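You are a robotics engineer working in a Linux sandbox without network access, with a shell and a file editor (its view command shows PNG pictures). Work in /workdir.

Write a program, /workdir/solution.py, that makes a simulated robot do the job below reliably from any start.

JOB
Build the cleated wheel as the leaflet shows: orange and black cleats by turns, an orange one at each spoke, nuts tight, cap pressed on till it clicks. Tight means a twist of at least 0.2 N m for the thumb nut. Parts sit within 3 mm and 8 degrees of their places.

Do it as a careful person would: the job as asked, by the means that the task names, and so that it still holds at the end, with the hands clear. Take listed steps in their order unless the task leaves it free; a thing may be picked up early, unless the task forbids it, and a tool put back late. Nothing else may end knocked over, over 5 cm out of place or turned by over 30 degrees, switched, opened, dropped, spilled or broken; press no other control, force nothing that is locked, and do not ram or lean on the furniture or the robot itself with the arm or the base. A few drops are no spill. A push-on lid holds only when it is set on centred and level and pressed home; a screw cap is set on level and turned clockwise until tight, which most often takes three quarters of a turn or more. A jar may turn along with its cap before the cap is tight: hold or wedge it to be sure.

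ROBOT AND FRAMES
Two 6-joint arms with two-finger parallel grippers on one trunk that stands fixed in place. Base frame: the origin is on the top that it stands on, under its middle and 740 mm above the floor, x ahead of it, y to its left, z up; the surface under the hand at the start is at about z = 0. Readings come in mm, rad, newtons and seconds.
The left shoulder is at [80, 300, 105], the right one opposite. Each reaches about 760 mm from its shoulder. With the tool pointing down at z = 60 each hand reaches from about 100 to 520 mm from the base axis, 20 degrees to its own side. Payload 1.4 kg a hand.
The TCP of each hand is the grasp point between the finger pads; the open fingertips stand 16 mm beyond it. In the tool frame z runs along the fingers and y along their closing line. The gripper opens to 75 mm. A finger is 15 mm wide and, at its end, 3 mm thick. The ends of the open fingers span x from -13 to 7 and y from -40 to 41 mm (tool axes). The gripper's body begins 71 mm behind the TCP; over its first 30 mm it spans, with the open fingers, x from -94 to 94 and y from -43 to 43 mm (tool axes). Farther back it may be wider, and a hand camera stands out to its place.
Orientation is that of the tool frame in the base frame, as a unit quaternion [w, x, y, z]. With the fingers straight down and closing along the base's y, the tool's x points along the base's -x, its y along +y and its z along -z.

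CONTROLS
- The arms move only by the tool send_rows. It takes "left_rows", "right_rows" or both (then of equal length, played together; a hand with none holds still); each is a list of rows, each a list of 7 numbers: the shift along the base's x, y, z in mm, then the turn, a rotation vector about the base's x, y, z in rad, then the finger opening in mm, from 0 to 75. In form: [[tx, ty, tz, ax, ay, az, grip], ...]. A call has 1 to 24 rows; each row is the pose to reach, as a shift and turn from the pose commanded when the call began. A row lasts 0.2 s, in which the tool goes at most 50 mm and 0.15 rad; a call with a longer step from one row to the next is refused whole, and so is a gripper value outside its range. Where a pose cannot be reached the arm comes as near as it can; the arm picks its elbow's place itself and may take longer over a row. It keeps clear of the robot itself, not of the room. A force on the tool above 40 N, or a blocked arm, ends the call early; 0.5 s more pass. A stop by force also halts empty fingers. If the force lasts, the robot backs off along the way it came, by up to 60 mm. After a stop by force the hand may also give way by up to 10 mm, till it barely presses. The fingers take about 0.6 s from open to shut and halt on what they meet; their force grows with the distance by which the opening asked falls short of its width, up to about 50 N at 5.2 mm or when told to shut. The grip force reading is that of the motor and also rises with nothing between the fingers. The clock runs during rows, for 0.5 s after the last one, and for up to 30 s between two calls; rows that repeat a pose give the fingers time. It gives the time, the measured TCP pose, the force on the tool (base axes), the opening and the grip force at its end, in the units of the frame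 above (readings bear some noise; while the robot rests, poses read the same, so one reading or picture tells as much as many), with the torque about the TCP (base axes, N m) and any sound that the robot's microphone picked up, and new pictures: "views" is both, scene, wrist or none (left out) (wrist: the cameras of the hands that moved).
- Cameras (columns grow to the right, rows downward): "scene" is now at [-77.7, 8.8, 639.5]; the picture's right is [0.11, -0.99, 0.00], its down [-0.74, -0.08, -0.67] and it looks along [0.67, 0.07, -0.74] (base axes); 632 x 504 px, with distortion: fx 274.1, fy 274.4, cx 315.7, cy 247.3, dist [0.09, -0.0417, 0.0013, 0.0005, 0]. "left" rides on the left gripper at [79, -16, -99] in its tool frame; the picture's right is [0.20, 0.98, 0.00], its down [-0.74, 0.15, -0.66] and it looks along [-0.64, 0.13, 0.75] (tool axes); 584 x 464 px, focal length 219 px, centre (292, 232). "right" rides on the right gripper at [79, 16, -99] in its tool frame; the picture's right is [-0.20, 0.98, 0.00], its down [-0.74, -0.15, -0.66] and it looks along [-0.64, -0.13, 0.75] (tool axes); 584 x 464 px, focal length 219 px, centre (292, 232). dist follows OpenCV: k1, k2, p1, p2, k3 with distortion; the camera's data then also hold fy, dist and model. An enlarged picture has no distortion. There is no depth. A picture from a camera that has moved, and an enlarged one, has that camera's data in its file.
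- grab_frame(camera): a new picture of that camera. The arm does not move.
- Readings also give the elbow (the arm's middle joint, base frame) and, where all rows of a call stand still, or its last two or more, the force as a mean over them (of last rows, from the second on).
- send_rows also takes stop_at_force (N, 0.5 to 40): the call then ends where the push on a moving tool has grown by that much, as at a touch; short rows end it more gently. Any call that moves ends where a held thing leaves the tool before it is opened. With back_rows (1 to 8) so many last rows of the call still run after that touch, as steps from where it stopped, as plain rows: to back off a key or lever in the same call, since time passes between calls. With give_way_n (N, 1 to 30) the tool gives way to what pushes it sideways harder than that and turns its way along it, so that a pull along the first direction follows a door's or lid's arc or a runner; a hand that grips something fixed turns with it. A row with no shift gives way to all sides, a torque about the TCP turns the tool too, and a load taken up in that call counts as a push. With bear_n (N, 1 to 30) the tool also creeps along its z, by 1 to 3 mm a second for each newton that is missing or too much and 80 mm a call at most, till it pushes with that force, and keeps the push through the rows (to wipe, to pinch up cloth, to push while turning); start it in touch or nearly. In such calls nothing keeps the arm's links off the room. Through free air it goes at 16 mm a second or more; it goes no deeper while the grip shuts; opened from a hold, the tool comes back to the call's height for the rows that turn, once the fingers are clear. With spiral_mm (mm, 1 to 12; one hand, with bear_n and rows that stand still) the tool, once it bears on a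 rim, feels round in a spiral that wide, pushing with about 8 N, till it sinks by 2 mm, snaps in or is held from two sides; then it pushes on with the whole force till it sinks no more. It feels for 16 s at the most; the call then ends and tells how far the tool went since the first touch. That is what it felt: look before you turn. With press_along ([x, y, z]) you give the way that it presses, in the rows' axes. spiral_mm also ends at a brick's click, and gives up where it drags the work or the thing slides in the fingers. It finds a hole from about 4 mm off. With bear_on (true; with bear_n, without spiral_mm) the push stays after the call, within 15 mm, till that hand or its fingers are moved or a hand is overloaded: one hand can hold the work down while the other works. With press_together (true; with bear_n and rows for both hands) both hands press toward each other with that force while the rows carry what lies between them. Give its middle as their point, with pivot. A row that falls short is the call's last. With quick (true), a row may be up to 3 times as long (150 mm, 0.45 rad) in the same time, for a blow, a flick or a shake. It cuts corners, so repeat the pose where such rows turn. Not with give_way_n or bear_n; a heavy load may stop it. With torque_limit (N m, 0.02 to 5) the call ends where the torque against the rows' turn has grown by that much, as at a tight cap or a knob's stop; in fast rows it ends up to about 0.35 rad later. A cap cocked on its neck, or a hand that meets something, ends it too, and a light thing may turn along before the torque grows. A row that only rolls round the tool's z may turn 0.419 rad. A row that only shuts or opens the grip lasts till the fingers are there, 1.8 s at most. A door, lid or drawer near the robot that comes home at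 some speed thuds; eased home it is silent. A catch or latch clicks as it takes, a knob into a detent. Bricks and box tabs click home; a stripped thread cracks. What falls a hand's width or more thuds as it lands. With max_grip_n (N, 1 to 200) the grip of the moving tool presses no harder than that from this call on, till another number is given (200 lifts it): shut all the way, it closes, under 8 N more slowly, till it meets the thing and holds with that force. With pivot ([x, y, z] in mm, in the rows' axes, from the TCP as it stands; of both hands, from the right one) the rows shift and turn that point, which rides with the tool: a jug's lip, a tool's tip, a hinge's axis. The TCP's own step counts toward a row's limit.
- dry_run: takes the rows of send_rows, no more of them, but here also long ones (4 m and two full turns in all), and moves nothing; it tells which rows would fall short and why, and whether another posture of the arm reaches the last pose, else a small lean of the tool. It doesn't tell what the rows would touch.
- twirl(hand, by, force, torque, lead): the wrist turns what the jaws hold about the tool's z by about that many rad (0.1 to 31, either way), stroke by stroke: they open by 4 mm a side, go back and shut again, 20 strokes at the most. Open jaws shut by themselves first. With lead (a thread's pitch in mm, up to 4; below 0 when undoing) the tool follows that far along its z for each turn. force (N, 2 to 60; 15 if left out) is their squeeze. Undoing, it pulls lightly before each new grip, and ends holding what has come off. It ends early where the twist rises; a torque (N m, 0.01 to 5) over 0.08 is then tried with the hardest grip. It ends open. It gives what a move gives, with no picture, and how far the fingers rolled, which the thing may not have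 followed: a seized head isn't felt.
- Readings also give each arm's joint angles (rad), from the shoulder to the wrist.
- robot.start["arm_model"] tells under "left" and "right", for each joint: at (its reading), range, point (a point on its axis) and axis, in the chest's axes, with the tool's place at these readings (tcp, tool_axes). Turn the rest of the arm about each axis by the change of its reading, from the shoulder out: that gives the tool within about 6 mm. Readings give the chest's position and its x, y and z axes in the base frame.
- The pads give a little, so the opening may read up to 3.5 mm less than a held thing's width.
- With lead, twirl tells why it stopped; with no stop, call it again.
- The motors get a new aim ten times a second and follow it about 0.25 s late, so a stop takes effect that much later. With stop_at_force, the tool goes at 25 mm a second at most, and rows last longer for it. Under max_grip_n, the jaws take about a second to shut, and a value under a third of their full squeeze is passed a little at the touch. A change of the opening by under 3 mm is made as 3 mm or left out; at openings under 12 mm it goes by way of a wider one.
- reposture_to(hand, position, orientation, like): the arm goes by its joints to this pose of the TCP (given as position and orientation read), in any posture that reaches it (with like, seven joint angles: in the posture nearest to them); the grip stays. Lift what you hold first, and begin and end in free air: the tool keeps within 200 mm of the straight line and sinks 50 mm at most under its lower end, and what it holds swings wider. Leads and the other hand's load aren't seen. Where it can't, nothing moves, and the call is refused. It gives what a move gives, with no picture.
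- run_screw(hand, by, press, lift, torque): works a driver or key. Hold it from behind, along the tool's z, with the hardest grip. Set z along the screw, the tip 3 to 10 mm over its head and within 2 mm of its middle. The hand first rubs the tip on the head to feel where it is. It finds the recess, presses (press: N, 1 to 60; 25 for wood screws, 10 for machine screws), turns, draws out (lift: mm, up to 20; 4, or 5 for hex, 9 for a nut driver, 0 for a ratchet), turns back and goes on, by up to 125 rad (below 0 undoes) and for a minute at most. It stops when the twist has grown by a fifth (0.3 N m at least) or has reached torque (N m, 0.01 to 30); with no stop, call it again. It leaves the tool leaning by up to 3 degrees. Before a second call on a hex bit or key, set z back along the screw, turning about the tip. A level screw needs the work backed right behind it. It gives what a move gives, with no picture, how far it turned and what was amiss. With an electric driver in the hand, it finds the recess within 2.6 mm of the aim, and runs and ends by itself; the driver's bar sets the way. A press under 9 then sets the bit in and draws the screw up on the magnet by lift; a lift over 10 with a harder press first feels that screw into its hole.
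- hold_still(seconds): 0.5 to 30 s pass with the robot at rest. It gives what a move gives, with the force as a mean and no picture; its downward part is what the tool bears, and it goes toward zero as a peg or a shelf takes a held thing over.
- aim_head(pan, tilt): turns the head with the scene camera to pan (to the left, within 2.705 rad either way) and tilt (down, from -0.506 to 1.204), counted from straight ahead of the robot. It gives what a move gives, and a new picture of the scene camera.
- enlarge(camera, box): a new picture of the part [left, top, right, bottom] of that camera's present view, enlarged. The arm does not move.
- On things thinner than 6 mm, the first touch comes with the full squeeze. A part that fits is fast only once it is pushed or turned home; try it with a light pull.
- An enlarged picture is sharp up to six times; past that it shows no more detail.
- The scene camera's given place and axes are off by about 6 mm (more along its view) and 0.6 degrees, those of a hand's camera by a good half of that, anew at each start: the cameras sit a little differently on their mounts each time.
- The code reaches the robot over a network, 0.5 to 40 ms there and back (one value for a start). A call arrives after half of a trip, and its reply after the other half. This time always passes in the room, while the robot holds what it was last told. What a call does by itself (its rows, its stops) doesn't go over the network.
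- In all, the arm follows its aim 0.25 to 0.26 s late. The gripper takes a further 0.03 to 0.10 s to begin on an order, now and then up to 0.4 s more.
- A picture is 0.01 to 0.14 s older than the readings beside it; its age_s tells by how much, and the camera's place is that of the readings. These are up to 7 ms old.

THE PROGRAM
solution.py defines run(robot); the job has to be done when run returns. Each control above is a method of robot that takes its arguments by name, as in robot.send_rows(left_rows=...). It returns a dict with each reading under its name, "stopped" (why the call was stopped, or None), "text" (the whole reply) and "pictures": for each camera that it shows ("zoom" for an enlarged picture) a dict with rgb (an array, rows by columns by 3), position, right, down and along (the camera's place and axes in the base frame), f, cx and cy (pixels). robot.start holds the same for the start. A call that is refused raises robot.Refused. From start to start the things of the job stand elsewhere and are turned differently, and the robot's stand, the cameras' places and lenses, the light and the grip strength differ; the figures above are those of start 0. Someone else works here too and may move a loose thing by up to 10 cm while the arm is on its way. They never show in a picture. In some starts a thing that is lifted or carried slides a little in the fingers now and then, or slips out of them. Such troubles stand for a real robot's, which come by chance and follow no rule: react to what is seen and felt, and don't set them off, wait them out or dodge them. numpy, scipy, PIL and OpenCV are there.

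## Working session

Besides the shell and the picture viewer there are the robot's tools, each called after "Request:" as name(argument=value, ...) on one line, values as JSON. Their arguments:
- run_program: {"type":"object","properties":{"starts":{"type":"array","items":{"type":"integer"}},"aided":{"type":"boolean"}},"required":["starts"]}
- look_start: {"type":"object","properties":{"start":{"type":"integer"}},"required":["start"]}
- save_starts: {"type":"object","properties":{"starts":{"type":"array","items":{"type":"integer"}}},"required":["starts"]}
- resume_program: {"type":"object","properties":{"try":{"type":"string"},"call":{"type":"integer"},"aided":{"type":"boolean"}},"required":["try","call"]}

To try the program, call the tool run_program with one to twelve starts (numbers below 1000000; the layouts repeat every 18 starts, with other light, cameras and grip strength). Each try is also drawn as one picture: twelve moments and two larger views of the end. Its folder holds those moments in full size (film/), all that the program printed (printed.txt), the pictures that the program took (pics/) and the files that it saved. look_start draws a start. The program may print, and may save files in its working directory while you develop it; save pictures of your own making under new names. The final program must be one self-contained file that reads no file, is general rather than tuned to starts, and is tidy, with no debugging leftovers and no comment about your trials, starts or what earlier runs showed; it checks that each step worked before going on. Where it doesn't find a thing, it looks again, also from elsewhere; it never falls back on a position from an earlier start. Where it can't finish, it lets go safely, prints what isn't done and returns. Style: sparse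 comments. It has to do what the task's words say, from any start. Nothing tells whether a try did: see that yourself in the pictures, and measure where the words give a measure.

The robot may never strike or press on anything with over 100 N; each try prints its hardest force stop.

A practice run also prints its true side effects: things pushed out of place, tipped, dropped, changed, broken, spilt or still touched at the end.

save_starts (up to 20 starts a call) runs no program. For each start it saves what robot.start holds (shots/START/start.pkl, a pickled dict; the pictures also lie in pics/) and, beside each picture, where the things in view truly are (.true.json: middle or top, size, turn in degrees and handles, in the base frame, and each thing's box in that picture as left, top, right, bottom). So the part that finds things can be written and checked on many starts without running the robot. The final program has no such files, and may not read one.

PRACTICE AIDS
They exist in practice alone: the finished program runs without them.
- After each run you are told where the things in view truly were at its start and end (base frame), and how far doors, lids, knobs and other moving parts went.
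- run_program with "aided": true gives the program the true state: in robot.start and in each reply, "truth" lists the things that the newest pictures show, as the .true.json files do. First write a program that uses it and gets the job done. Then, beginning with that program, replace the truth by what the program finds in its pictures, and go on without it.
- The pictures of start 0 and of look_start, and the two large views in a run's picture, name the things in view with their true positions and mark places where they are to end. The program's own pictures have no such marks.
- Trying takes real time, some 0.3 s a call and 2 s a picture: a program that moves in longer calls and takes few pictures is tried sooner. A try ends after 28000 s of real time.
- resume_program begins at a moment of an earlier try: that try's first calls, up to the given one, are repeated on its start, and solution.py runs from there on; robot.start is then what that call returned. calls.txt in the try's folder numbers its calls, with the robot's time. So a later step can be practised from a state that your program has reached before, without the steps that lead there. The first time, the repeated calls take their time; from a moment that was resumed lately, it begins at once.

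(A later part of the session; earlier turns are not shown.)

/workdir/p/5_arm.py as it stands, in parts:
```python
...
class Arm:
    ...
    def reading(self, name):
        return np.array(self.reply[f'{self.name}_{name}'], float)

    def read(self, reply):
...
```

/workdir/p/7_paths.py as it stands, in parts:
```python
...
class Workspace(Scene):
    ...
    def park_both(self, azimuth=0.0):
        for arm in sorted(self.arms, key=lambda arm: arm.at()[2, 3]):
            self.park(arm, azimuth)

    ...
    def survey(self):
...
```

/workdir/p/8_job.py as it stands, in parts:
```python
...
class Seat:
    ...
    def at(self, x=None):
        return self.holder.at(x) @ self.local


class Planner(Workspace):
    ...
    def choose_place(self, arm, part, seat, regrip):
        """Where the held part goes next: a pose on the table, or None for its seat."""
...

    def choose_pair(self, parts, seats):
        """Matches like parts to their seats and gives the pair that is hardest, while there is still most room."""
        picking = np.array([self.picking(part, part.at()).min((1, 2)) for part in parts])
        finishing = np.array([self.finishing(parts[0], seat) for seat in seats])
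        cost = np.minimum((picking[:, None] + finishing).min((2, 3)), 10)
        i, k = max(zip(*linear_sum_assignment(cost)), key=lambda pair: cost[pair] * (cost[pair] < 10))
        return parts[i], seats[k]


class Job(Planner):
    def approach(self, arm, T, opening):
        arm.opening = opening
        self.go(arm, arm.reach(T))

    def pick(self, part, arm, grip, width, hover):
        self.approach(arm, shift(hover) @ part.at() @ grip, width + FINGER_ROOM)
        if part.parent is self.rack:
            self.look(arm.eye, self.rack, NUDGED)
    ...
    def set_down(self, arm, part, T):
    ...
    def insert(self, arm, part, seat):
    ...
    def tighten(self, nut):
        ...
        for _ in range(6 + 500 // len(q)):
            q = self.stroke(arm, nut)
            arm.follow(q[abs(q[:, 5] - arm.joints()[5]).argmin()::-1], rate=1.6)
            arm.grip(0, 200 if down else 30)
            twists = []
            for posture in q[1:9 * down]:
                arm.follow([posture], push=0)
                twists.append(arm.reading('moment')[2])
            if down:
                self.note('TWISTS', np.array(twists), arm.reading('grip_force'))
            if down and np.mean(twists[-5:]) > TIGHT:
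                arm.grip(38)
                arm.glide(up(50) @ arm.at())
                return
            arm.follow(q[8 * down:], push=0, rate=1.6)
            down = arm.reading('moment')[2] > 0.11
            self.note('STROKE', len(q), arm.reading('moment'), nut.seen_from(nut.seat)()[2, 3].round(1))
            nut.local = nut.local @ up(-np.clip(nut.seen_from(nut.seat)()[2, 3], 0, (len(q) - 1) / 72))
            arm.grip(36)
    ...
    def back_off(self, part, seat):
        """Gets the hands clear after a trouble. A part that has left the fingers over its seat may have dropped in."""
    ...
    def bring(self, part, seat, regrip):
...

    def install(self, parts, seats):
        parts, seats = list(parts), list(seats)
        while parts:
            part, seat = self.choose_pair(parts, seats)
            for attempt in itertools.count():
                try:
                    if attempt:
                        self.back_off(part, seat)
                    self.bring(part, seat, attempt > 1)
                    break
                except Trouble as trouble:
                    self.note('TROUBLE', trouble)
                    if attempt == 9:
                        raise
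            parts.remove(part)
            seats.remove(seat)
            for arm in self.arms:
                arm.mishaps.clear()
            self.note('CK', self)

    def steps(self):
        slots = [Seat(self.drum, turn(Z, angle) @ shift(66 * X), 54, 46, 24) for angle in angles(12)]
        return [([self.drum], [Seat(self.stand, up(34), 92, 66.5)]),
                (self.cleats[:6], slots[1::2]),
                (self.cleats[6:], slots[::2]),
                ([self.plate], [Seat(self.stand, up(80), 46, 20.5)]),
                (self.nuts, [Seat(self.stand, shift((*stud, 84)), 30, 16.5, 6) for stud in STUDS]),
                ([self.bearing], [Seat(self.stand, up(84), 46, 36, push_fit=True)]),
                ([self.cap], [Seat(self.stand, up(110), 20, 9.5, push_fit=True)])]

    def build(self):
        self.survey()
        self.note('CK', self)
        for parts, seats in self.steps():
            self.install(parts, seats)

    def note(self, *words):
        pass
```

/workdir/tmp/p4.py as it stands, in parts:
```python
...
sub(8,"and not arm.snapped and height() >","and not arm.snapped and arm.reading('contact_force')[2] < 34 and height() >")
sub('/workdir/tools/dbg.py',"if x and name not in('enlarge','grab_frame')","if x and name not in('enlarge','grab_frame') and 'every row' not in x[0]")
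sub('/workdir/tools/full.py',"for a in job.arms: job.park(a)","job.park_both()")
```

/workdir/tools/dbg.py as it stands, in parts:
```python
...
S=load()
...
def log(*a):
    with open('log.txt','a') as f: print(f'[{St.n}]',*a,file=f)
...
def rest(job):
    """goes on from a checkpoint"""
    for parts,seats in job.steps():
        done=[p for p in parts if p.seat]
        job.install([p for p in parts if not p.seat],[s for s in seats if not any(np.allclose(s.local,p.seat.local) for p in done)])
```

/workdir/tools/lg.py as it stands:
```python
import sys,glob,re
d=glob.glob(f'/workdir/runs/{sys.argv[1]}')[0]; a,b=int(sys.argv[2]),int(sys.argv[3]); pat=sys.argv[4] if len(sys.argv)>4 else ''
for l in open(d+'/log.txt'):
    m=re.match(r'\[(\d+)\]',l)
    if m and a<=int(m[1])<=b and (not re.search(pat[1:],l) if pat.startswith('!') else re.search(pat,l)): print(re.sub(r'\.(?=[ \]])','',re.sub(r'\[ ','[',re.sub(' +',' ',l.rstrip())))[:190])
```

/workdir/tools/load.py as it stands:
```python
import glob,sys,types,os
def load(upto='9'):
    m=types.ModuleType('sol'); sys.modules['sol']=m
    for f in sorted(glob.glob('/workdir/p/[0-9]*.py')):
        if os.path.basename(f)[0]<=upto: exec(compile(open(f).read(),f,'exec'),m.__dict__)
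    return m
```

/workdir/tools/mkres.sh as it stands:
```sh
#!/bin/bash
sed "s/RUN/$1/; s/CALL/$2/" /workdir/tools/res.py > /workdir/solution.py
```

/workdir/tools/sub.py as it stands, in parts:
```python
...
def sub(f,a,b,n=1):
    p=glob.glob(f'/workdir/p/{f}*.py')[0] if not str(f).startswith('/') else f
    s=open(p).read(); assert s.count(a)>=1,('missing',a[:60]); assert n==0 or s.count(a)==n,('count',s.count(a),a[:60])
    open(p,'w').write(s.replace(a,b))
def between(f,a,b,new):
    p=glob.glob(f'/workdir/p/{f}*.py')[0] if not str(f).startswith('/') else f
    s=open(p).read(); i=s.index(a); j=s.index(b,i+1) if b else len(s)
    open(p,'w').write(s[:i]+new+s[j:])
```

```bash
cd /workdir && cat p/6_scene.py; cat tools/dbg.py; cat tools/ev.sh
```

```text
# ---------------------------------------------------------------- finding and measuring

SHAPES = [LEAFLET, STAND, DRUM, RACK, PLATE, BEARING, CAP] + [NUT] * 3 + [ORANGE] * 6 + [BLACK] * 6
SPOTTED = [5, 5, 0.4, 0.002, 0.002, 0.08]
ANYWHERE = [100, 100, 0, 0, 0, 0]
SEEN = 0.36
PICTURE_NOISE = np.diag(np.square([0.1] * 3 + [0.001] * 3))


class Scene:
    """The arms, the cameras and everything on the table."""

    def __init__(self, robot):
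        self.robot, self.belief = robot, Belief()
        self.arms = [Arm(robot, self.belief, name) for name in ('left', 'right')]
        self.head = Eye(robot, self.belief, 'scene', [5, 5, 10] + [0.01] * 3)
        self.parts = [Part(self.belief, shape) for shape in SHAPES]
        self.leaflet, self.stand, self.drum, self.rack, self.plate, self.bearing, self.cap = self.parts[:7]
        self.nuts, self.cleats = self.parts[7:10], self.parts[10:]
        for cleat, (x, y) in zip(self.cleats, POCKETS):
            cleat.put(shift((x - cleat.shape.middle[0], y, 4)), [1.5, 0.7, 0.3, 0.003, 0.003, 0.02], self.rack)
        for arm in self.arms:
            self.measure_fingers(arm, arm.eye.first)
        self.table, self.table_half = self.find_table(self.head.first)

    def find_table(self, view):
        seen = overhead(view, self.head.at(), view.mask('table'), 0) > 0.5
        seen = cv2.morphologyEx(seen.astype('u1'), cv2.MORPH_OPEN, np.ones((5, 5), 'u1')) > 0
        centre, size, angle = cv2.minAreaRect(GRID[seen][:, :2].astype('f4'))
        return shift((*centre, 0)) @ turn(Z, np.radians(angle)), np.array(size) / 2

    def measure_fingers(self, arm, view):
        edges = np.vstack([np.c_[apply(T, FINGER.edges[:, :3]), FINGER.edges[:, 3:6] @ T[:3, :3].T, FINGER.edges[:, 6]]
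                           for T in arm.fingers()])
        tool = lambda x: inv(arm.eye.at(x)) @ arm.at(x)
        T, S = self.belief.spread(tool)
        fits = [view.fit(edges, T, x, inv(S), (5, 4, 3, 2, 1, 0.5)) for x in [np.zeros(6), *self.guesses(view, edges, T, S)]]
        x, info, _ = max(fits, key=lambda fit: fit[2].mean())
        self.absorb(tool, T, x, info, inv(S))

    def absorb(self, function, T, x, info, prior, scale_error=0.0):
        noise = inv(info + 1e-3 * prior)
        depth = np.r_[inv(T)[:3, 3] * scale_error, 0, 0, 0]
        self.belief.update(function, T @ twist(x), noise + PICTURE_NOISE + np.outer(depth, depth), noise @ prior @ x)

    def in_sight(self, view, eye, P, skip=None):
        """Which of the points are in the picture with nothing in front of them."""
        camera = eye.at()
        seen = view.shows(apply(inv(camera), P))
        blockers = [(part.shape, part.at()) for part in self.parts if part.found and part is not skip]
        for arm in self.arms:
            blockers += [(FINGER, arm.at() @ T) for T in arm.fingers()]
            centres, radii = arm.balls(arm.joints(), arm.reading('opening'))
            big = (radii > 13) & (norm(centres - camera[:3, 3], axis=1) > 80)
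            ray, centres = P - camera[:3, 3], centres[big] - camera[:3, 3]
            share = np.clip(ray @ centres.T / (ray * ray).sum(1)[:, None], 0, 1)
            seen &= (norm(share[..., None] * ray[:, None] - centres, axis=2) > radii[big]).all(1)
        for shape, T in blockers:
            seen[seen] = ~shape.hides(apply(inv(T), P[seen]), (inv(T) @ camera)[:3, 3])
        return seen

    @staticmethod
    def guesses(view, edges, T, S, count=3):
        """Searches the poses T @ twist(x) that the covariance S allows, from coarse to fine."""
        P = apply(T @ twist(1e-5 * np.eye(7, 6, -1)), edges[:, :3])
        uv = view.pixel(P)
        J = ((uv[1:] - uv[0]) * normals(P[0], edges[:, 3:6] @ T[:3, :3].T)).sum(2) / 1e-5
        M = J @ J.T / len(edges)
        sway = np.sqrt(abs(np.linalg.eigvals(M @ S)))
        blur = next((b for b in (2, 4, 8) if np.prod(np.maximum(1, 2.5 * sway / b)) < 800), 16)
        n = int(np.clip(3 * np.prod(np.maximum(1, 2.5 * sway / blur)), 200, 5000))
        x = RANDOM.multivariate_normal(np.zeros(6), S, n) * RANDOM.uniform(0.3, 1.1, (n, 1))
        while True:
            score = view.rate(edges, T @ twist(x), blur) - 0.004 * (x @ inv(S) * x).sum(1)
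            best = []
            for _ in range(count):
                best.append(x[score.argmax()])
                score[((x - best[-1]) @ M * (x - best[-1])).sum(1) < 2 * blur ** 2] = -np.inf
            if blur <= 4:
                return best
            x = np.repeat(best, 150, 0) + RANDOM.multivariate_normal(np.zeros(6), inv(inv(S) + 3 * M / blur ** 2), 150 * count)
            blur //= 2

    def match(self, view, eye, part, loose=np.zeros(6)):
        """Fits a part near its believed pose. Gives the share of its edges that are seen, and the fit."""
        shape = part.shape
        T, S = self.belief.spread(part.seen_from(eye))
        S = 3 * S + covariance(loose) + 4 * PICTURE_NOISE
        edges = shape.samples(inv(T)[:3, 3])
        edges = edges[~shape.hides(edges[:, :3], inv(T)[:3, 3])]
        shown = self.in_sight(view, eye, apply(part.at(), edges[:, :3]), part)
        if shown.sum() < max(20, 0.12 * len(edges)):
            return 0.0, None
        edges, prior = edges[shown], inv(S)
        pixel = T[2, 3] / view.f
        fits = [view.fit(edges, T, x, prior, (4 * pixel, 2.5 * pixel)) for x in self.guesses(view, edges, T, S)]
        x = max(fits, key=lambda fit: fit[2].mean() - 0.004 * fit[0] @ prior @ fit[0])[0]
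        x, info, support = view.fit(edges, T, x, prior, (max(1.5 * pixel, 0.4), max(pixel, 0.3), max(pixel, 0.25)))
        P = apply(part.at() @ twist(x), shape.body)
        P = P[self.in_sight(view, eye, P, part)]
        u, v = np.round(view.pixel(apply(inv(eye.at()), P))).astype(int).T
        colour = view.mask(shape.colours[0][0]) | view.mask('glare')
        coloured = colour[v, u].mean() if len(P) > 5 and not shape.big else 1
        self.coloured = coloured
        return support.mean() * min(1, coloured / (0.3 if shape is BEARING else 0.6)), (T, x, info, prior)

    def measure(self, view, eye, part, loose=None, guessed=np.zeros(6)):
        """Updates the belief from a part in a picture and gives its support, or zero where it is not seen.

        loose is how far it may have been moved unnoticed, guessed how little its pose owes to other pictures.
        """
        support, fit = self.match(view, eye, part)
        if loose is not None:
            moved_support, moved_fit = self.match(view, eye, part, loose)
            if moved_support > max(support + 0.05, SEEN):
                part.blur(2 * loose)
                support, fit = moved_support, moved_fit
        if support <= SEEN:
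            return 0.0
        part.blur(guessed)
        self.absorb(part.seen_from(eye), *fit, 0.002 if part.shape.big else 0.04)
        return support

    def frame(self, eye, part, margin=8):
        T, S = self.belief.spread(part.seen_from(eye))
        radius = norm(part.shape.corners - part.shape.middle, axis=1).max()
        return eye.zoom(part.middle(), 0.9 * radius + margin + 2 * np.sqrt(S.diagonal()[:3].max()))

    def look(self, eye, part, loose=None):
        return self.measure(self.frame(eye, part, 8 if loose is None else 8 + 2 * abs(loose).max()), eye, part, loose)

    def body(self):
        return [(POST, np.eye(4))] + [(FOOT, arm.mount.at()) for arm in self.arms]

    def open_view(self, view, eye, blank, on_table=True):
        """The pixels that show neither the robot nor the found parts of the shapes to blank."""
        to_camera, camera = inv(eye.at()), inv(self.table) @ eye.at()
        pixels = np.stack(np.meshgrid(*map(np.arange, view.size)), -1)
        rays = np.dstack([(pixels - view.centre) / view.f, np.ones(pixels.shape[:2])]) @ camera[:3, :3].T
        hits = camera[:2, 3] + rays[..., :2] * (camera[2, 3] - 20) / np.maximum(-rays[..., 2:], 1e-3)
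        near = (norm(hits - camera[:2, 3], axis=2) < 350) | (eye is self.head)
        mask = (near & (abs(hits) < self.table_half - 25).all(2) | (not on_table)).astype('u1')
        parts = sorted((part for part in self.parts if part.found), key=lambda part: part.middle()[2])
        for shape, T in [(part.shape, part.at()) for part in parts] + self.body():
            for rim in shape.rims:
                P = apply(to_camera @ T, rim)
                if P[:, 2].min() > 10 and shape in (*blank, POST, FOOT, PLATE):
                    hull, value = cv2.convexHull(np.round(view.pixel(P)).astype('i4')), int(shape not in (*blank, POST, FOOT))
                    cv2.polylines(cv2.fillConvexPoly(mask, hull, value), [hull], True, value, int(5 * view.f / P[0, 2]) + 1)
        vivid = (mask > 0) & (view.mask('brass') | view.mask('red') | view.mask('orange'))
        for arm in self.arms:
            centres, radii = arm.balls(arm.joints(), arm.reading('opening'))
            for P, r in zip(apply(to_camera, np.vstack([centres, arm.base])), [*radii, SHOULDER_RADIUS]):
                if P[2] > r + 20:
                    cv2.circle(mask, view.pixel(P).astype(int).tolist(), int(view.f * (r + 7) * norm(P) / P[2] ** 2), 0, -1)
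        return (mask > 0) | vivid

    def find(self, part, eye, view):
        """Looks for a part that stands on the table by its colours and confirms it by its edges."""
        shape, part.found = part.shape, False
        open_view = self.open_view(view, eye, SHAPES, shape is not LEAFLET)
        for T in spots(view, eye.at(), shape.colours, angles(72)[:72 // shape.turns], open_view, 2):
            sigma = np.multiply(SPOTTED, [2, 2, 1, 1, 1, shape.big])
            part.put(T, sigma)
            if shape is not LEAFLET:
                close = self.frame(eye, part, 15)
                poses = T @ turn(Z, {STAND: angles(4), DRUM: angles(24)[:8]}.get(shape, [0]))
                self.choose(part, poses, sigma, [(close, eye)])
                if not self.measure(close, eye, part, guessed=ANYWHERE) or self.taken(part):
                    continue
            for found in [part] + [cleat for cleat in self.cleats if cleat.parent is part]:
                found.found = True
            return True
        return False

    def choose(self, part, poses, sigma, views):
        """Puts the part at that one of the poses near which it fits the views best, and gives that support."""
        supports = []
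        for T in poses:
            part.lay(T, sigma)
            supports.append(sum(self.match(view, eye, part)[0] for view, eye in views))
        part.lay(poses[np.argmax(supports)], sigma)
        return max(supports)

    def taken(self, part):
        """Whether a part was mistaken for another one that is known to be there."""
        for other in self.parts:
            if other.found and not other.shape.big and norm(other.middle() - part.middle()) < 60:
                doubt = self.belief.spread(other.seen_from(part))[1].diagonal()[:3].sum() ** 0.5
                if norm(other.middle() - part.middle()) < 12 + 3 * doubt:
                    return True
        return False
"""dev hooks: logging, overlays, checkpoints"""
import sys,time,pickle,os,traceback
sys.path.insert(0,'/workdir/tools')
from load import load
S=load()
import numpy as np,cv2
np.set_printoptions(precision=2,suppress=True,linewidth=200)
K=np.array([1,1,1,1e3,1e3,1e3])
class St: n=0; pic=0; truth=[]; t0=time.process_time(); last=None; rows=[]; m=[]
def log(*a):
    with open('log.txt','a') as f: print(f'[{St.n}]',*a,file=f)
class Rob:
    def __init__(s,r): s.r=r; s.start=r.start; s.Refused=r.Refused
    def __getattr__(s,name):
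        f=getattr(s.r,name)
        def call(**k):
            St.n+=1
            r=f(**k)
            if r.get('truth'): St.truth=r['truth']
            x=[l for l in r['text'].split('\n') if l and not l.startswith(('left_','right_','time_s','chest','head pan','stops so far')) and 'joints allow' not in l and 'of its own' not in l]
            if x and name not in('enlarge','grab_frame') and 'every row' not in x[0]: log(name,x,r.get('stopped'))
            return r
        return call
def wrap(cls,name,after=None,before=None):
    f=getattr(cls,name)
    def g(s,*a,**k):
        if before: before(s,*a,**k)
        r=f(s,*a,**k)
        if after: after(s,r,*a,**k)
        return r
    setattr(cls,name,g)
def fit_after(v,r,edges,T,x,prior,w): St.last=(edges,T@S.twist(r[0]),r[2])
wrap(S.View,'fit',fit_after)
def overlay(view,tag):
    edges,T,sup=St.last
    im=view.rgb.clip(0,255).astype('u1').copy()
    for p,a in zip(view.pixel(S.apply(T,edges[:,:3])),sup):
        cv2.circle(im,tuple(int(v) for v in np.clip(np.round(p*16),-1e6,1e6)),16,(0,255,0) if a>.3 else (255,0,255),-1,cv2.LINE_AA,4)
    os.makedirs('ov',exist_ok=True); St.pic+=1
    cv2.imwrite(f'ov/{St.pic:03d}.jpg',im[...,::-1],[1,88])
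def xyz(T): return np.r_[T[:3,3],np.degrees(np.arctan2(T[1,0],T[0,0])),np.degrees(np.arccos(min(1,T[2,2])))].round(1)
def match_after(s,r,view,eye,part,loose=None):
    if r[1] is None: log('  match',eye.name,part.shape.name,'hidden'); return
    overlay(view,''); T,x,info,prior=r[1]
    St.m.append(dict(k=St.pic,n=St.n,eye=eye.name,name=part.shape.name,T=T,x=x,info=info,f=view.f,c=view.centre,given=view.given,gain=view.gain,cam=eye.at(),held=isinstance(part.parent,S.Arm),sup=r[0],q={a.name:(a.q,a.play) for a in s.arms},fingers=[a.at()@F for a in s.arms for F in a.fingers()]))
    log(f'  match#{St.pic}',eye.name,part.shape.name,'loose'*(loose is not None),f'sup {r[0]:.2f} col {s.coloured:.2f} n {len(St.last[0])} chi {x@prior@x:.1f}',(x*K).round(1))
wrap(S.Scene,'match',match_after)
def fing_after(s,r,arm,view): overlay(view,''); log(f'fingers#{St.pic}',arm.name,St.last[2].mean().round(2),s.belief.x[arm.eye.block]*K)
wrap(S.Scene,'measure_fingers',fing_after)
wrap(S.Scene,'find',lambda s,r,part,eye,view:log('find',part.shape.name,eye.name,r,xyz(part.at())))
def follow_before(s,w,*a,**k): St.q0=s.joints(); St.sag=s.sag.copy()
def follow_after(s,r,w,speed=200,push=None,**k):
    free=push is None
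    T=s.chain(np.array(w[-1]))[-1]; A=s.chain(s.joints())[-1]
    St.rows.append((St.n,s.name,St.q0,np.array(w),s.joints(),s.solve(s.aim)[0],s.q,St.sag,free,s.reading('contact_force'),s.reading('moment')))
    log('  move',s.name,len(w),T[:3,3].round(0),'err',(A-T)[:3,3].round(1),((s.joints()-w[-1])*1e3).round(0),'F',s.reading('contact_force'))
wrap(S.Arm,'follow',follow_after,follow_before)
SH={v.name:v for v in vars(S).values() if isinstance(v,S.Shape)}
def save(job,name):
    class P(pickle.Pickler):
        def persistent_id(s,o):
            if isinstance(o,S.Shape): return o.name
            if isinstance(o,Rob): return 'ROB'
    for e in [job.head]+[a.eye for a in job.arms]:
        v=e.first; v.rgb=v.tone=None; v.blurs={}; v.maps={}; v.masks={}
    os.makedirs('ck',exist_ok=True)
    with open(f'ck/{St.n}.pkl','wb') as f: P(f).dump((job,St.n))
    log('CHECKPOINT',name,St.n,f'cpu {time.process_time()-St.t0:.0f}')
def restore(path,rob):
    class U(pickle.Unpickler):
        def persistent_load(s,i): return rob if i=='ROB' else SH[i]
    job,St.n=U(open(path,'rb')).load(); return job
def guard(f):
    def run(robot):
        try: f(Rob(robot))
        except Exception: log(traceback.format_exc()); print(traceback.format_exc()[-250:])
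        pickle.dump(St.rows,open('rows.pkl','wb')); pickle.dump(St.m,open('m.pkl','wb')); log(f'cpu {time.process_time()-St.t0:.0f}')
    return run
S.Arm.note=S.Job.note=lambda s,*a:log(*a)
wrap(S.Arm,'grip',lambda s,r,*a,**k:log('  grip',s.name,a,s.reading('opening'),s.reading('grip_force')))
S.Job.note=lambda s,*a:save(s,'') if a[0]=='CK' else log(*a)

wrap(S.Workspace,'locate',lambda s,r,part,p:log('LOCATE',part.shape.name,p.round(),part.found,part.middle().round(1),part.at()[:3,2].round(2)))
def rest(job):
    """goes on from a checkpoint"""
    for parts,seats in job.steps():
        done=[p for p in parts if p.seat]
        job.install([p for p in parts if not p.seat],[s for s in seats if not any(np.allclose(s.local,p.seat.local) for p in done)])
#!/bin/bash
# events of runs
for d in /workdir/runs/$1*; do echo "== $(basename $d)"; python3 /workdir/tools/lg.py $(basename $d) ${2:-0} 99999 'TROUBLE|CHECKP|LOCATE|SETDOWN|REFUSED|send_rows|reposture|RIM|DONE|Traceb' | sed -E 's/\[([0-9]+)\] CHECKPOINT.*/\1/; s/(RIM|SETDOWN).*/\1/; s/send_rows .*\(row/(row/; s/; the commanded.*//' | cut -c1-110 | tr '\n' ';' | cut -c1-${3:-1500}; echo; done
```

```bash
cd /workdir && cat solution.py; cat tools/sub.py tools/load.py; cat p/1_geometry.py | head -30
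```

```text
import sys; sys.path.insert(0,'/workdir/tools')
def run(robot):
    import dbg
    from dbg import S,log,np,K,cv2
    @dbg.guard
    def main(r):
        job=S.Job(r); job.survey()
        nut=min(job.nuts,key=lambda n:n.middle()[0])
        keep=[(p,p.local@S.twist(job.belief.x[p.block]),p.parent) for p in job.parts]
        for parts,seats in job.steps()[:5]:
            for p,s in zip(parts,seats):
                if p is not nut: p.put(s.local,S.SEATED,s.holder)
        c=job.picking(nut,nut.at())[:,0]
        for a,arm in enumerate(job.arms):
            out=[]
            for i in np.argsort(c[a].ravel())[:200]:
                s,k=np.unravel_index(i,c[a].shape)
                if not np.isfinite(c[a,s,k]): break
                P=[arm.reach(S.up(h)@nut.at()@S.NUT.symmetry[s]@S.NUT.grips.poses[k]) for h in (0,20)]
                if not out: job.make_room(arm,P)
                ok=['no clear' not in arm.rehearse([q]) for q in P]
                out.append(f'{c[a,s,k]:.1f}/{k}/{P[0][0]:.1f}' if all(ok) else 'l' if ok[0] else 'h' if ok[1] else '-')
            print(arm.name,len(out),*[o for o in out if o!="-"])
        for p,T,parent in keep:
            if p in job.cleats or p in job.nuts and p is not nut: p.put(T,S.SEATED,parent)
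        seat=job.steps()[4][1][job.nuts.index(nut)]
        job.pick(nut,*job.choose_grip(nut,seat)); T=job.choose_place(nut.parent,nut,seat,False); print(T is None)
    main(robot)
import glob
def sub(f,a,b,n=1):
    p=glob.glob(f'/workdir/p/{f}*.py')[0] if not str(f).startswith('/') else f
    s=open(p).read(); assert s.count(a)>=1,('missing',a[:60]); assert n==0 or s.count(a)==n,('count',s.count(a),a[:60])
    open(p,'w').write(s.replace(a,b))
def between(f,a,b,new):
    p=glob.glob(f'/workdir/p/{f}*.py')[0] if not str(f).startswith('/') else f
    s=open(p).read(); i=s.index(a); j=s.index(b,i+1) if b else len(s)
    open(p,'w').write(s[:i]+new+s[j:])
import glob,sys,types,os
def load(upto='9'):
    m=types.ModuleType('sol'); sys.modules['sol']=m
    for f in sorted(glob.glob('/workdir/p/[0-9]*.py')):
        if os.path.basename(f)[0]<=upto: exec(compile(open(f).read(),f,'exec'),m.__dict__)
    return m
"""Builds the cleated wheel: drum, orange cleats, black cleats, clamp plate, thumb nuts, bearing, cap.

Lengths are in mm, angles in rad, poses are 4 x 4 matrices. One Kalman filter holds the errors of the arms and
cameras and the poses of the parts; it is fed by fitting the parts' edges to the pictures.
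"""
import contextlib
import functools
import itertools

import cv2
import numpy as np
from numpy.linalg import inv, norm, solve
from scipy.optimize import linear_sum_assignment
from scipy.spatial.transform import Rotation

cv2.setNumThreads(1)
X, Y, Z = np.eye(3)
RANDOM = np.random.default_rng(0)


class Trouble(Exception):
    """A step did not go as planned."""


# ---------------------------------------------------------------- geometry

def rot(v):
    v = np.array(v, float)
    return Rotation.from_rotvec(v.reshape(-1, 3)).as_matrix().reshape(*v.shape, 3)
```

```bash
cd /workdir && python3 - <<'E'
import sys; sys.path.insert(0,'tools')
from sub import *
between(8,"    def choose_pair(","class Job(",'''    def choose_pair(self, parts, seats):
        """Matches like parts to their seats and gives the next pair: hard seats early, parts that are hard to get at late."""
        picking = np.array([self.picking(part, part.at()).min((1, 2)) for part in parts])
        finishing = np.array([self.finishing(parts[0], seat) for seat in seats])
        cost = np.minimum((picking[:, None] + finishing).min((2, 3)), 10)
        urgency = np.where(cost < 10, cost - 2 * picking.min((1, 2))[:, None], -np.inf)
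        i, k = max(zip(*linear_sum_assignment(cost)), key=lambda pair: urgency[pair])
        return parts[i], seats[k]


''')
between(8,"    def install(","    def steps(",'''    def install(self, part, seat):
        for arm in self.arms:
            arm.mishaps.clear()
        for attempt in range(10):
            try:
                if attempt:
                    self.back_off(part, seat)
                return self.bring(part, seat, attempt > 1)
            except (Trouble, self.robot.Refused) as trouble:
                self.note('TROUBLE', trouble)
                reason = trouble
        self.put_aside(part, seat)
        raise reason

    def put_aside(self, part, seat):
        for _ in range(3):
            with contextlib.suppress(Trouble, self.robot.Refused):
                self.back_off(part, seat)
                if part.parent in self.arms:
                    self.set_down(part.parent, part, self.choose_place(part.parent, part, seat, True))
                return

''')
between(8,"    def build(","    def note(",'''    def build(self):
        self.survey()
        self.note('CK', self)
        for parts, seats in self.steps():
            while seats:
                part, seat = self.choose_pair([part for part in parts if not part.done], seats)
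                self.install(part, seat)
                seats.remove(seat)
                part.done = True
                self.note('CK', self)

''')
s=open('p/8_job.py').read()
s+='''

def run(robot):
    job = Job(robot)
    try:
        job.build()
        print('The wheel is built.')
    except (Trouble, robot.Refused) as trouble:
        print(f'Gave up: {trouble}. Not done:', ', '.join(part.shape.name for parts, _ in job.steps() for part in parts if not part.done))
    for _ in range(3):
        with contextlib.suppress(Trouble, robot.Refused):
            return job.park_both()
'''
open('p/8_job.py','w').write(s)
E
cat p/4_belief.py | sed -n 45,117p
```

```text
        self.P = rest @ self.P @ rest.T + gain @ noise @ gain.T


class Frame:
    """An uncertain pose, in the base frame or riding on a parent."""

    def __init__(self, belief, T, sigma, parent=None):
        self.belief, self.block = belief, belief.add(sigma)
        self.local, self.parent = T, parent

    def at(self, x=None):
        x = self.belief.x if x is None else x
        T = self.local @ twist(x[..., self.block])
        return self.parent.at(x) @ T if self.parent else T

    def seen_from(self, other):
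        return lambda x=None: inv(other.at(x)) @ self.at(x)

    def blur(self, sigma):
        self.belief.blur(self.block, sigma)

    def put(self, T, sigma, parent=None):
        self.local, self.parent = T, parent
        self.belief.fade(self.block, 0, sigma)

    def attach(self, parent, sigma, symmetry=np.eye(4)):
        belief = self.belief
        self.local, J = belief.slope(lambda x: self.seen_from(parent)(x) @ symmetry)
        self.parent = parent
        belief.x[self.block] = 0
        belief.P[self.block] = J @ belief.P
        belief.P[:, self.block] = belief.P @ J.T
        self.blur(sigma)


class Part(Frame):
    def __init__(self, belief, shape):
        super().__init__(belief, np.eye(4), np.zeros(6))
        self.shape, self.found, self.lost, self.seat = shape, False, False, None

    def lose(self):
        self.put(self.at(), np.zeros(6))
        self.found, self.lost, self.seat = False, True, None

    def in_own_axes(self, sigma):
        return np.diag(sigma) @ np.kron(np.eye(2), self.at()[:3, :3])

    def lay(self, T, sigma):
        """Like put, with the deviations in the base's axes."""
        self.put(T, np.zeros(6))
        self.blur(self.in_own_axes(sigma))

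    def middle(self):
        return apply(self.at(), self.shape.middle)[0]


class Eye(Frame):
    def __init__(self, robot, belief, name, sigma, arm=None):
        self.robot, self.name = robot, name
        self.first = View(robot.start['pictures'][name])
        super().__init__(belief, inv(arm.aim) @ self.first.given if arm else self.first.given, sigma, arm)

    def whole(self):
        return View(self.robot.grab_frame(camera=self.name)['pictures'][self.name], self.first.gain)

    def zoom(self, point, radius):
        full = self.first
        P = apply(inv(self.at()), point)
        uv = cv2.projectPoints(P, np.zeros(3), np.zeros(3), full.lens, full.distortion)[0].ravel()
        half = full.size / 2 * np.clip(2 * radius * full.f * norm(P) / P[0, 2] ** 2 / full.size[1], 1 / 6, 1)
        uv = np.clip(uv, half, full.size - half)
        reply = self.robot.enlarge(camera=self.name, box=[int(v) for v in np.round([*(uv - half), *(uv + half)])])
        return View(reply['pictures']['zoom'], full.gain)
```

```bash
cd /workdir && python3 - <<'E'
import sys; sys.path.insert(0,'tools')
from sub import *
sub(4,"self.shape, self.found, self.lost, self.seat = shape, False, False, None","self.shape, self.seat = shape, None\n        self.found = self.lost = self.done = False")
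sub(8,"""            if down:
                self.note('TWISTS', np.array(twists), arm.reading('grip_force'))
""","""            self.note('TWISTS', np.array(twists), arm.reading('grip_force'))
""")
between('/workdir/tools/dbg.py','def rest(job):',None,'''def rest(job):
    """goes on from a checkpoint"""
    for parts,seats in job.steps():
        done=[p for p in parts if p.seat]
        for p in parts: p.done=bool(p.seat)
        seats=[s for s in seats if not any(np.allclose(s.local,p.seat.local) for p in done)]
        while seats:
            part,seat=job.choose_pair([p for p in parts if not p.done],seats)
            job.install(part,seat); seats.remove(seat); part.done=True; job.note('CK')
''')
E
cat > tools/full.py <<'E'
import sys; sys.path.insert(0,'/workdir/tools')
def run(robot):
    import dbg
    @dbg.guard
    def main(r):
        dbg.S.run(r); dbg.log('DONE')
    main(robot)
E
cat > tools/build.py <<'E'
import glob,re
s='\n\n\n'.join(open(f).read().strip('\n') for f in sorted(glob.glob('/workdir/p/[0-9]*.py')))+'\n'
s=s.replace("\n    def note(self, *words):\n        pass\n","")
s=re.sub(r"(?m)^ *self\.note\(.*\n","",s)
s=re.sub(r"(?m)^ *self\.coloured = .*\n","",s)
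compile(s,'solution.py','exec')
assert 'note(' not in s
open('/workdir/solution.py','w').write(s); print(len(s.split('\n')),'lines')
E
python3 tools/build.py; python3 -m pyflakes solution.py 2>&1 | head; tail -60 solution.py
```

```text
1865 lines
python3.13: No module named pyflakes
                self.pick(part, *self.choose_grip(part, seat))
                regrip = False
            place = self.choose_place(part.parent, part, seat, regrip)
            if place is None:
                self.insert(part.parent, part, seat)
            else:
                self.set_down(part.parent, part, place)
        raise Trouble(f'no grip brings the {part.shape.name} to its place')

    def install(self, part, seat):
        for arm in self.arms:
            arm.mishaps.clear()
        for attempt in range(10):
            try:
                if attempt:
                    self.back_off(part, seat)
                return self.bring(part, seat, attempt > 1)
            except (Trouble, self.robot.Refused) as trouble:
                reason = trouble
        self.put_aside(part, seat)
        raise reason

    def put_aside(self, part, seat):
        for _ in range(3):
            with contextlib.suppress(Trouble, self.robot.Refused):
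                self.back_off(part, seat)
                if part.parent in self.arms:
                    self.set_down(part.parent, part, self.choose_place(part.parent, part, seat, True))
                return

    def steps(self):
        slots = [Seat(self.drum, turn(Z, angle) @ shift(66 * X), 54, 46, 24) for angle in angles(12)]
        return [([self.drum], [Seat(self.stand, up(34), 92, 66.5)]),
                (self.cleats[:6], slots[1::2]),
                (self.cleats[6:], slots[::2]),
                ([self.plate], [Seat(self.stand, up(80), 46, 20.5)]),
                (self.nuts, [Seat(self.stand, shift((*stud, 84)), 30, 16.5, 6) for stud in STUDS]),
                ([self.bearing], [Seat(self.stand, up(84), 46, 36, push_fit=True)]),
                ([self.cap], [Seat(self.stand, up(110), 20, 9.5, push_fit=True)])]

    def build(self):
        self.survey()
        for parts, seats in self.steps():
            while seats:
                part, seat = self.choose_pair([part for part in parts if not part.done], seats)
                self.install(part, seat)
                seats.remove(seat)
                part.done = True


def run(robot):
    job = Job(robot)
    try:
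        job.build()
        print('The wheel is built.')
    except (Trouble, robot.Refused) as trouble:
        print(f'Gave up: {trouble}. Not done:', ', '.join(part.shape.name for parts, _ in job.steps() for part in parts if not part.done))
    for _ in range(3):
        with contextlib.suppress(Trouble, robot.Refused):
            return job.park_both()
```

Request:
run_program(starts=[3,6])

```text
start 3: the program ran to its end; ended at 1163 s after 1062 calls; force stops 0; side effects: none; picture: runs/052_start3/film.png
truly, at the start (base frame, mm): wheel drum middle [228.0, 226.0, 23.0], turned -44.0 degrees; tall cleat middle [331.0, -220.0, 27.0], turned -80.0 degrees; low cleat middle [348.0, -319.0, 27.0], turned -80.0 degrees; tall cleat middle [339.0, -270.0, 27.0], turned -80.0 degrees; low cleat middle [357.0, -368.0, 27.0], turned -80.0 degrees; tall cleat middle [380.0, -212.0, 27.0], turned -80.0 degrees; low cleat middle [397.0, -310.0, 27.0], turned -80.0 degrees; tall cleat middle [389.0, -261.0, 27.0], turned -80.0 degrees; low cleat middle [406.0, -360.0, 27.0], turned -80.0 degrees; tall cleat middle [429.0, -203.0, 27.0], turned -80.0 degrees; low cleat middle [447.0, -302.0, 27.0], turned -80.0 degrees; tall cleat middle [438.0, -252.0, 27.0], turned -80.0 degrees; low cleat middle [455.0, -351.0, 27.0], turned -80.0 degrees; clamp plate middle [377.0, 447.0, 8.0], turned -82.0 degrees; flanged bearing middle [425.0, 301.0, 11.0], turned -76.0 degrees; thumb nut middle [147.0, -456.0, 13.0], turned -104.0 degrees
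truly, at the end (base frame, mm): wheel drum middle [275.0, -76.0, 58.0], turned -90.0 degrees; tall cleat middle [314.0, -143.0, 58.0], turned -60.0 degrees; low cleat middle [209.0, -38.0, 58.0], turned 150.0 degrees; tall cleat middle [235.0, -8.0, 58.0], turned 120.0 degrees; low cleat middle [340.0, -113.0, 58.0], turned -30.0 degrees; tall cleat middle [236.0, -144.0, 58.0], turned -120.0 degrees; low cleat middle [210.0, -113.0, 58.0], turned -148.0 degrees; tall cleat middle [314.0, -7.0, 58.0], turned 60.0 degrees; low cleat middle [275.0, 0.0, 58.0], turned 90.0 degrees; tall cleat middle [196.0, -76.0, 58.0], turned -180.0 degrees; low cleat middle [275.0, -151.0, 58.0], turned -90.0 degrees; tall cleat middle [353.0, -75.0, 58.0], turned 0.0 degrees; low cleat middle [340.0, -37.0, 58.0], turned 29.0 degrees; clamp plate middle [275.0, -75.0, 89.0], turned 150.0 degrees; flanged bearing middle [275.0, -75.0, 96.0], turned -138.0 degrees; thumb nut middle [299.0, -117.0, 98.0], turned -95.0 degrees
The wheel is built.

start 6: the program ran to its end; ended at 1277 s after 1187 calls; force stops 0; side effects: none; picture: runs/052_start6/film.png
truly, at the start (base frame, mm): wheel drum middle [285.0, 212.0, 23.0], turned -89.0 degrees; tall cleat middle [228.0, -182.0, 27.0], turned -97.0 degrees; low cleat middle [217.0, -281.0, 27.0], turned -97.0 degrees; tall cleat middle [222.0, -231.0, 27.0], turned -97.0 degrees; low cleat middle [211.0, -331.0, 27.0], turned -97.0 degrees; tall cleat middle [278.0, -188.0, 27.0], turned -97.0 degrees; low cleat middle [266.0, -287.0, 27.0], turned -97.0 degrees; tall cleat middle [272.0, -237.0, 27.0], turned -97.0 degrees; low cleat middle [260.0, -337.0, 27.0], turned -97.0 degrees; tall cleat middle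 [328.0, -193.0, 27.0], turned -97.0 degrees; low cleat middle [316.0, -293.0, 27.0], turned -97.0 degrees; tall cleat middle [322.0, -243.0, 27.0], turned -97.0 degrees; low cleat middle [310.0, -342.0, 27.0], turned -97.0 degrees; clamp plate middle [225.0, 431.0, 8.0], turned -141.0 degrees; flanged bearing middle [416.0, 301.0, 11.0], turned -115.0 degrees; thumb nut middle [336.0, -429.0, 13.0], turned -93.0 degrees
truly, at the end (base frame, mm): wheel drum middle [275.0, -75.0, 58.0], turned -90.0 degrees; tall cleat middle [354.0, -76.0, 58.0], turned 0.0 degrees; low cleat middle [275.0, -151.0, 58.0], turned -90.0 degrees; tall cleat middle [236.0, -143.0, 58.0], turned -122.0 degrees; low cleat middle [211.0, -38.0, 58.0], turned 149.0 degrees; tall cleat middle [197.0, -75.0, 58.0], turned 180.0 degrees; low cleat middle [210.0, -113.0, 58.0], turned -150.0 degrees; tall cleat middle [314.0, -143.0, 58.0], turned -61.0 degrees; low cleat middle [276.0, 0.0, 58.0], turned 90.0 degrees; tall cleat middle [315.0, -8.0, 58.0], turned 60.0 degrees; tall cleat middle [236.0, -7.0, 58.0], turned 120.0 degrees; low cleat middle [341.0, -38.0, 58.0], turned 26.0 degrees; clamp plate middle [275.0, -76.0, 89.0], turned 150.0 degrees; flanged bearing middle [275.0, -75.0, 96.0], turned 143.0 degrees; thumb nut middle [299.0, -33.0, 98.0], turned -114.0 degrees; thumb nut middle [299.0, -117.0, 98.0], turned 130.0 degrees
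The wheel is built.
```

View /workdir/runs/052_start6/film.png

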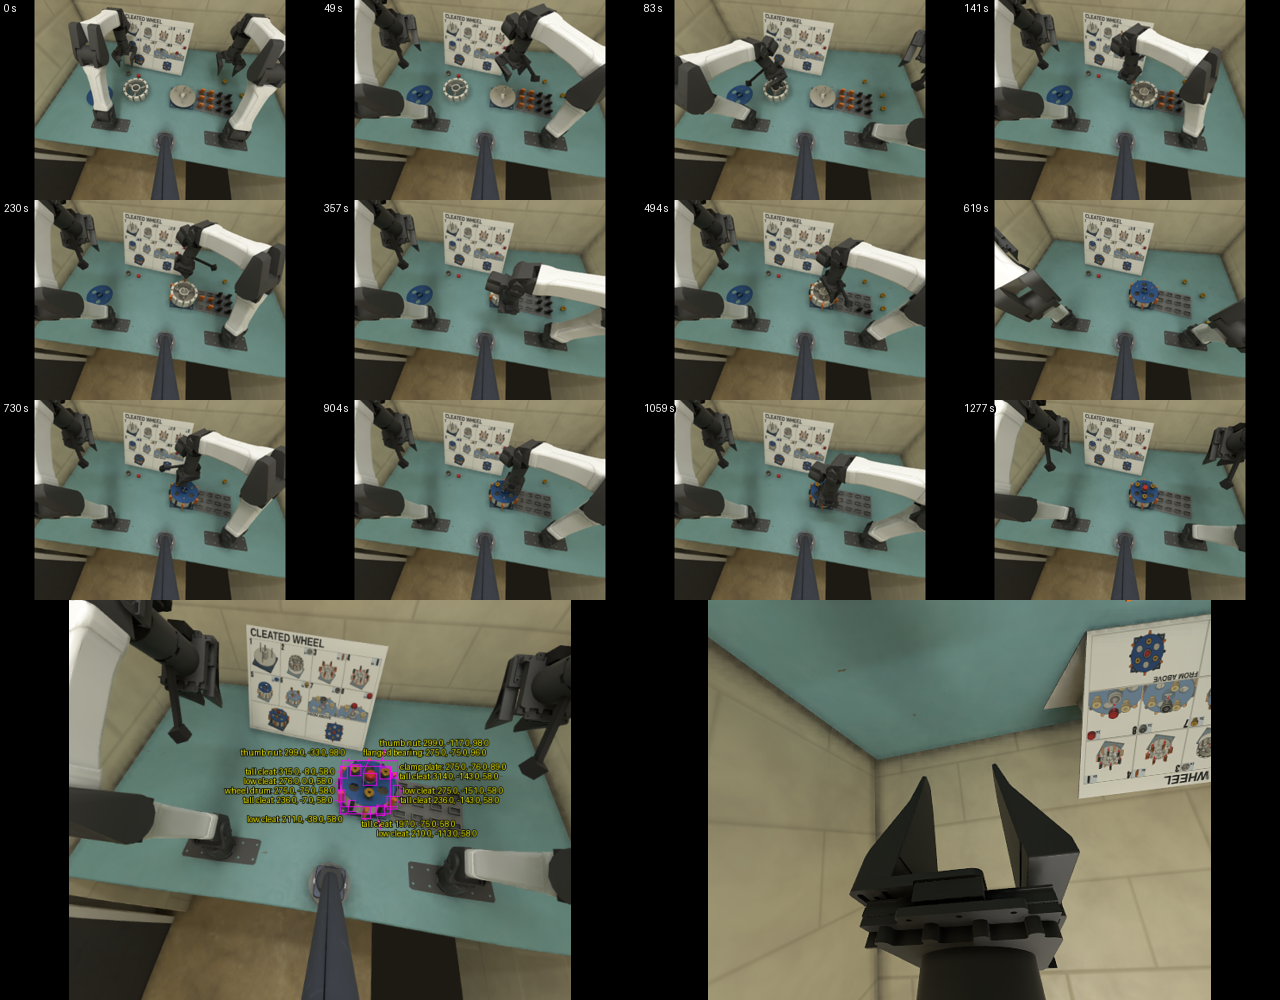

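```bash
cd /workdir && cp solution.py safe_052.py && cp tools/full.py solution.py
```

```text
(no output)
```

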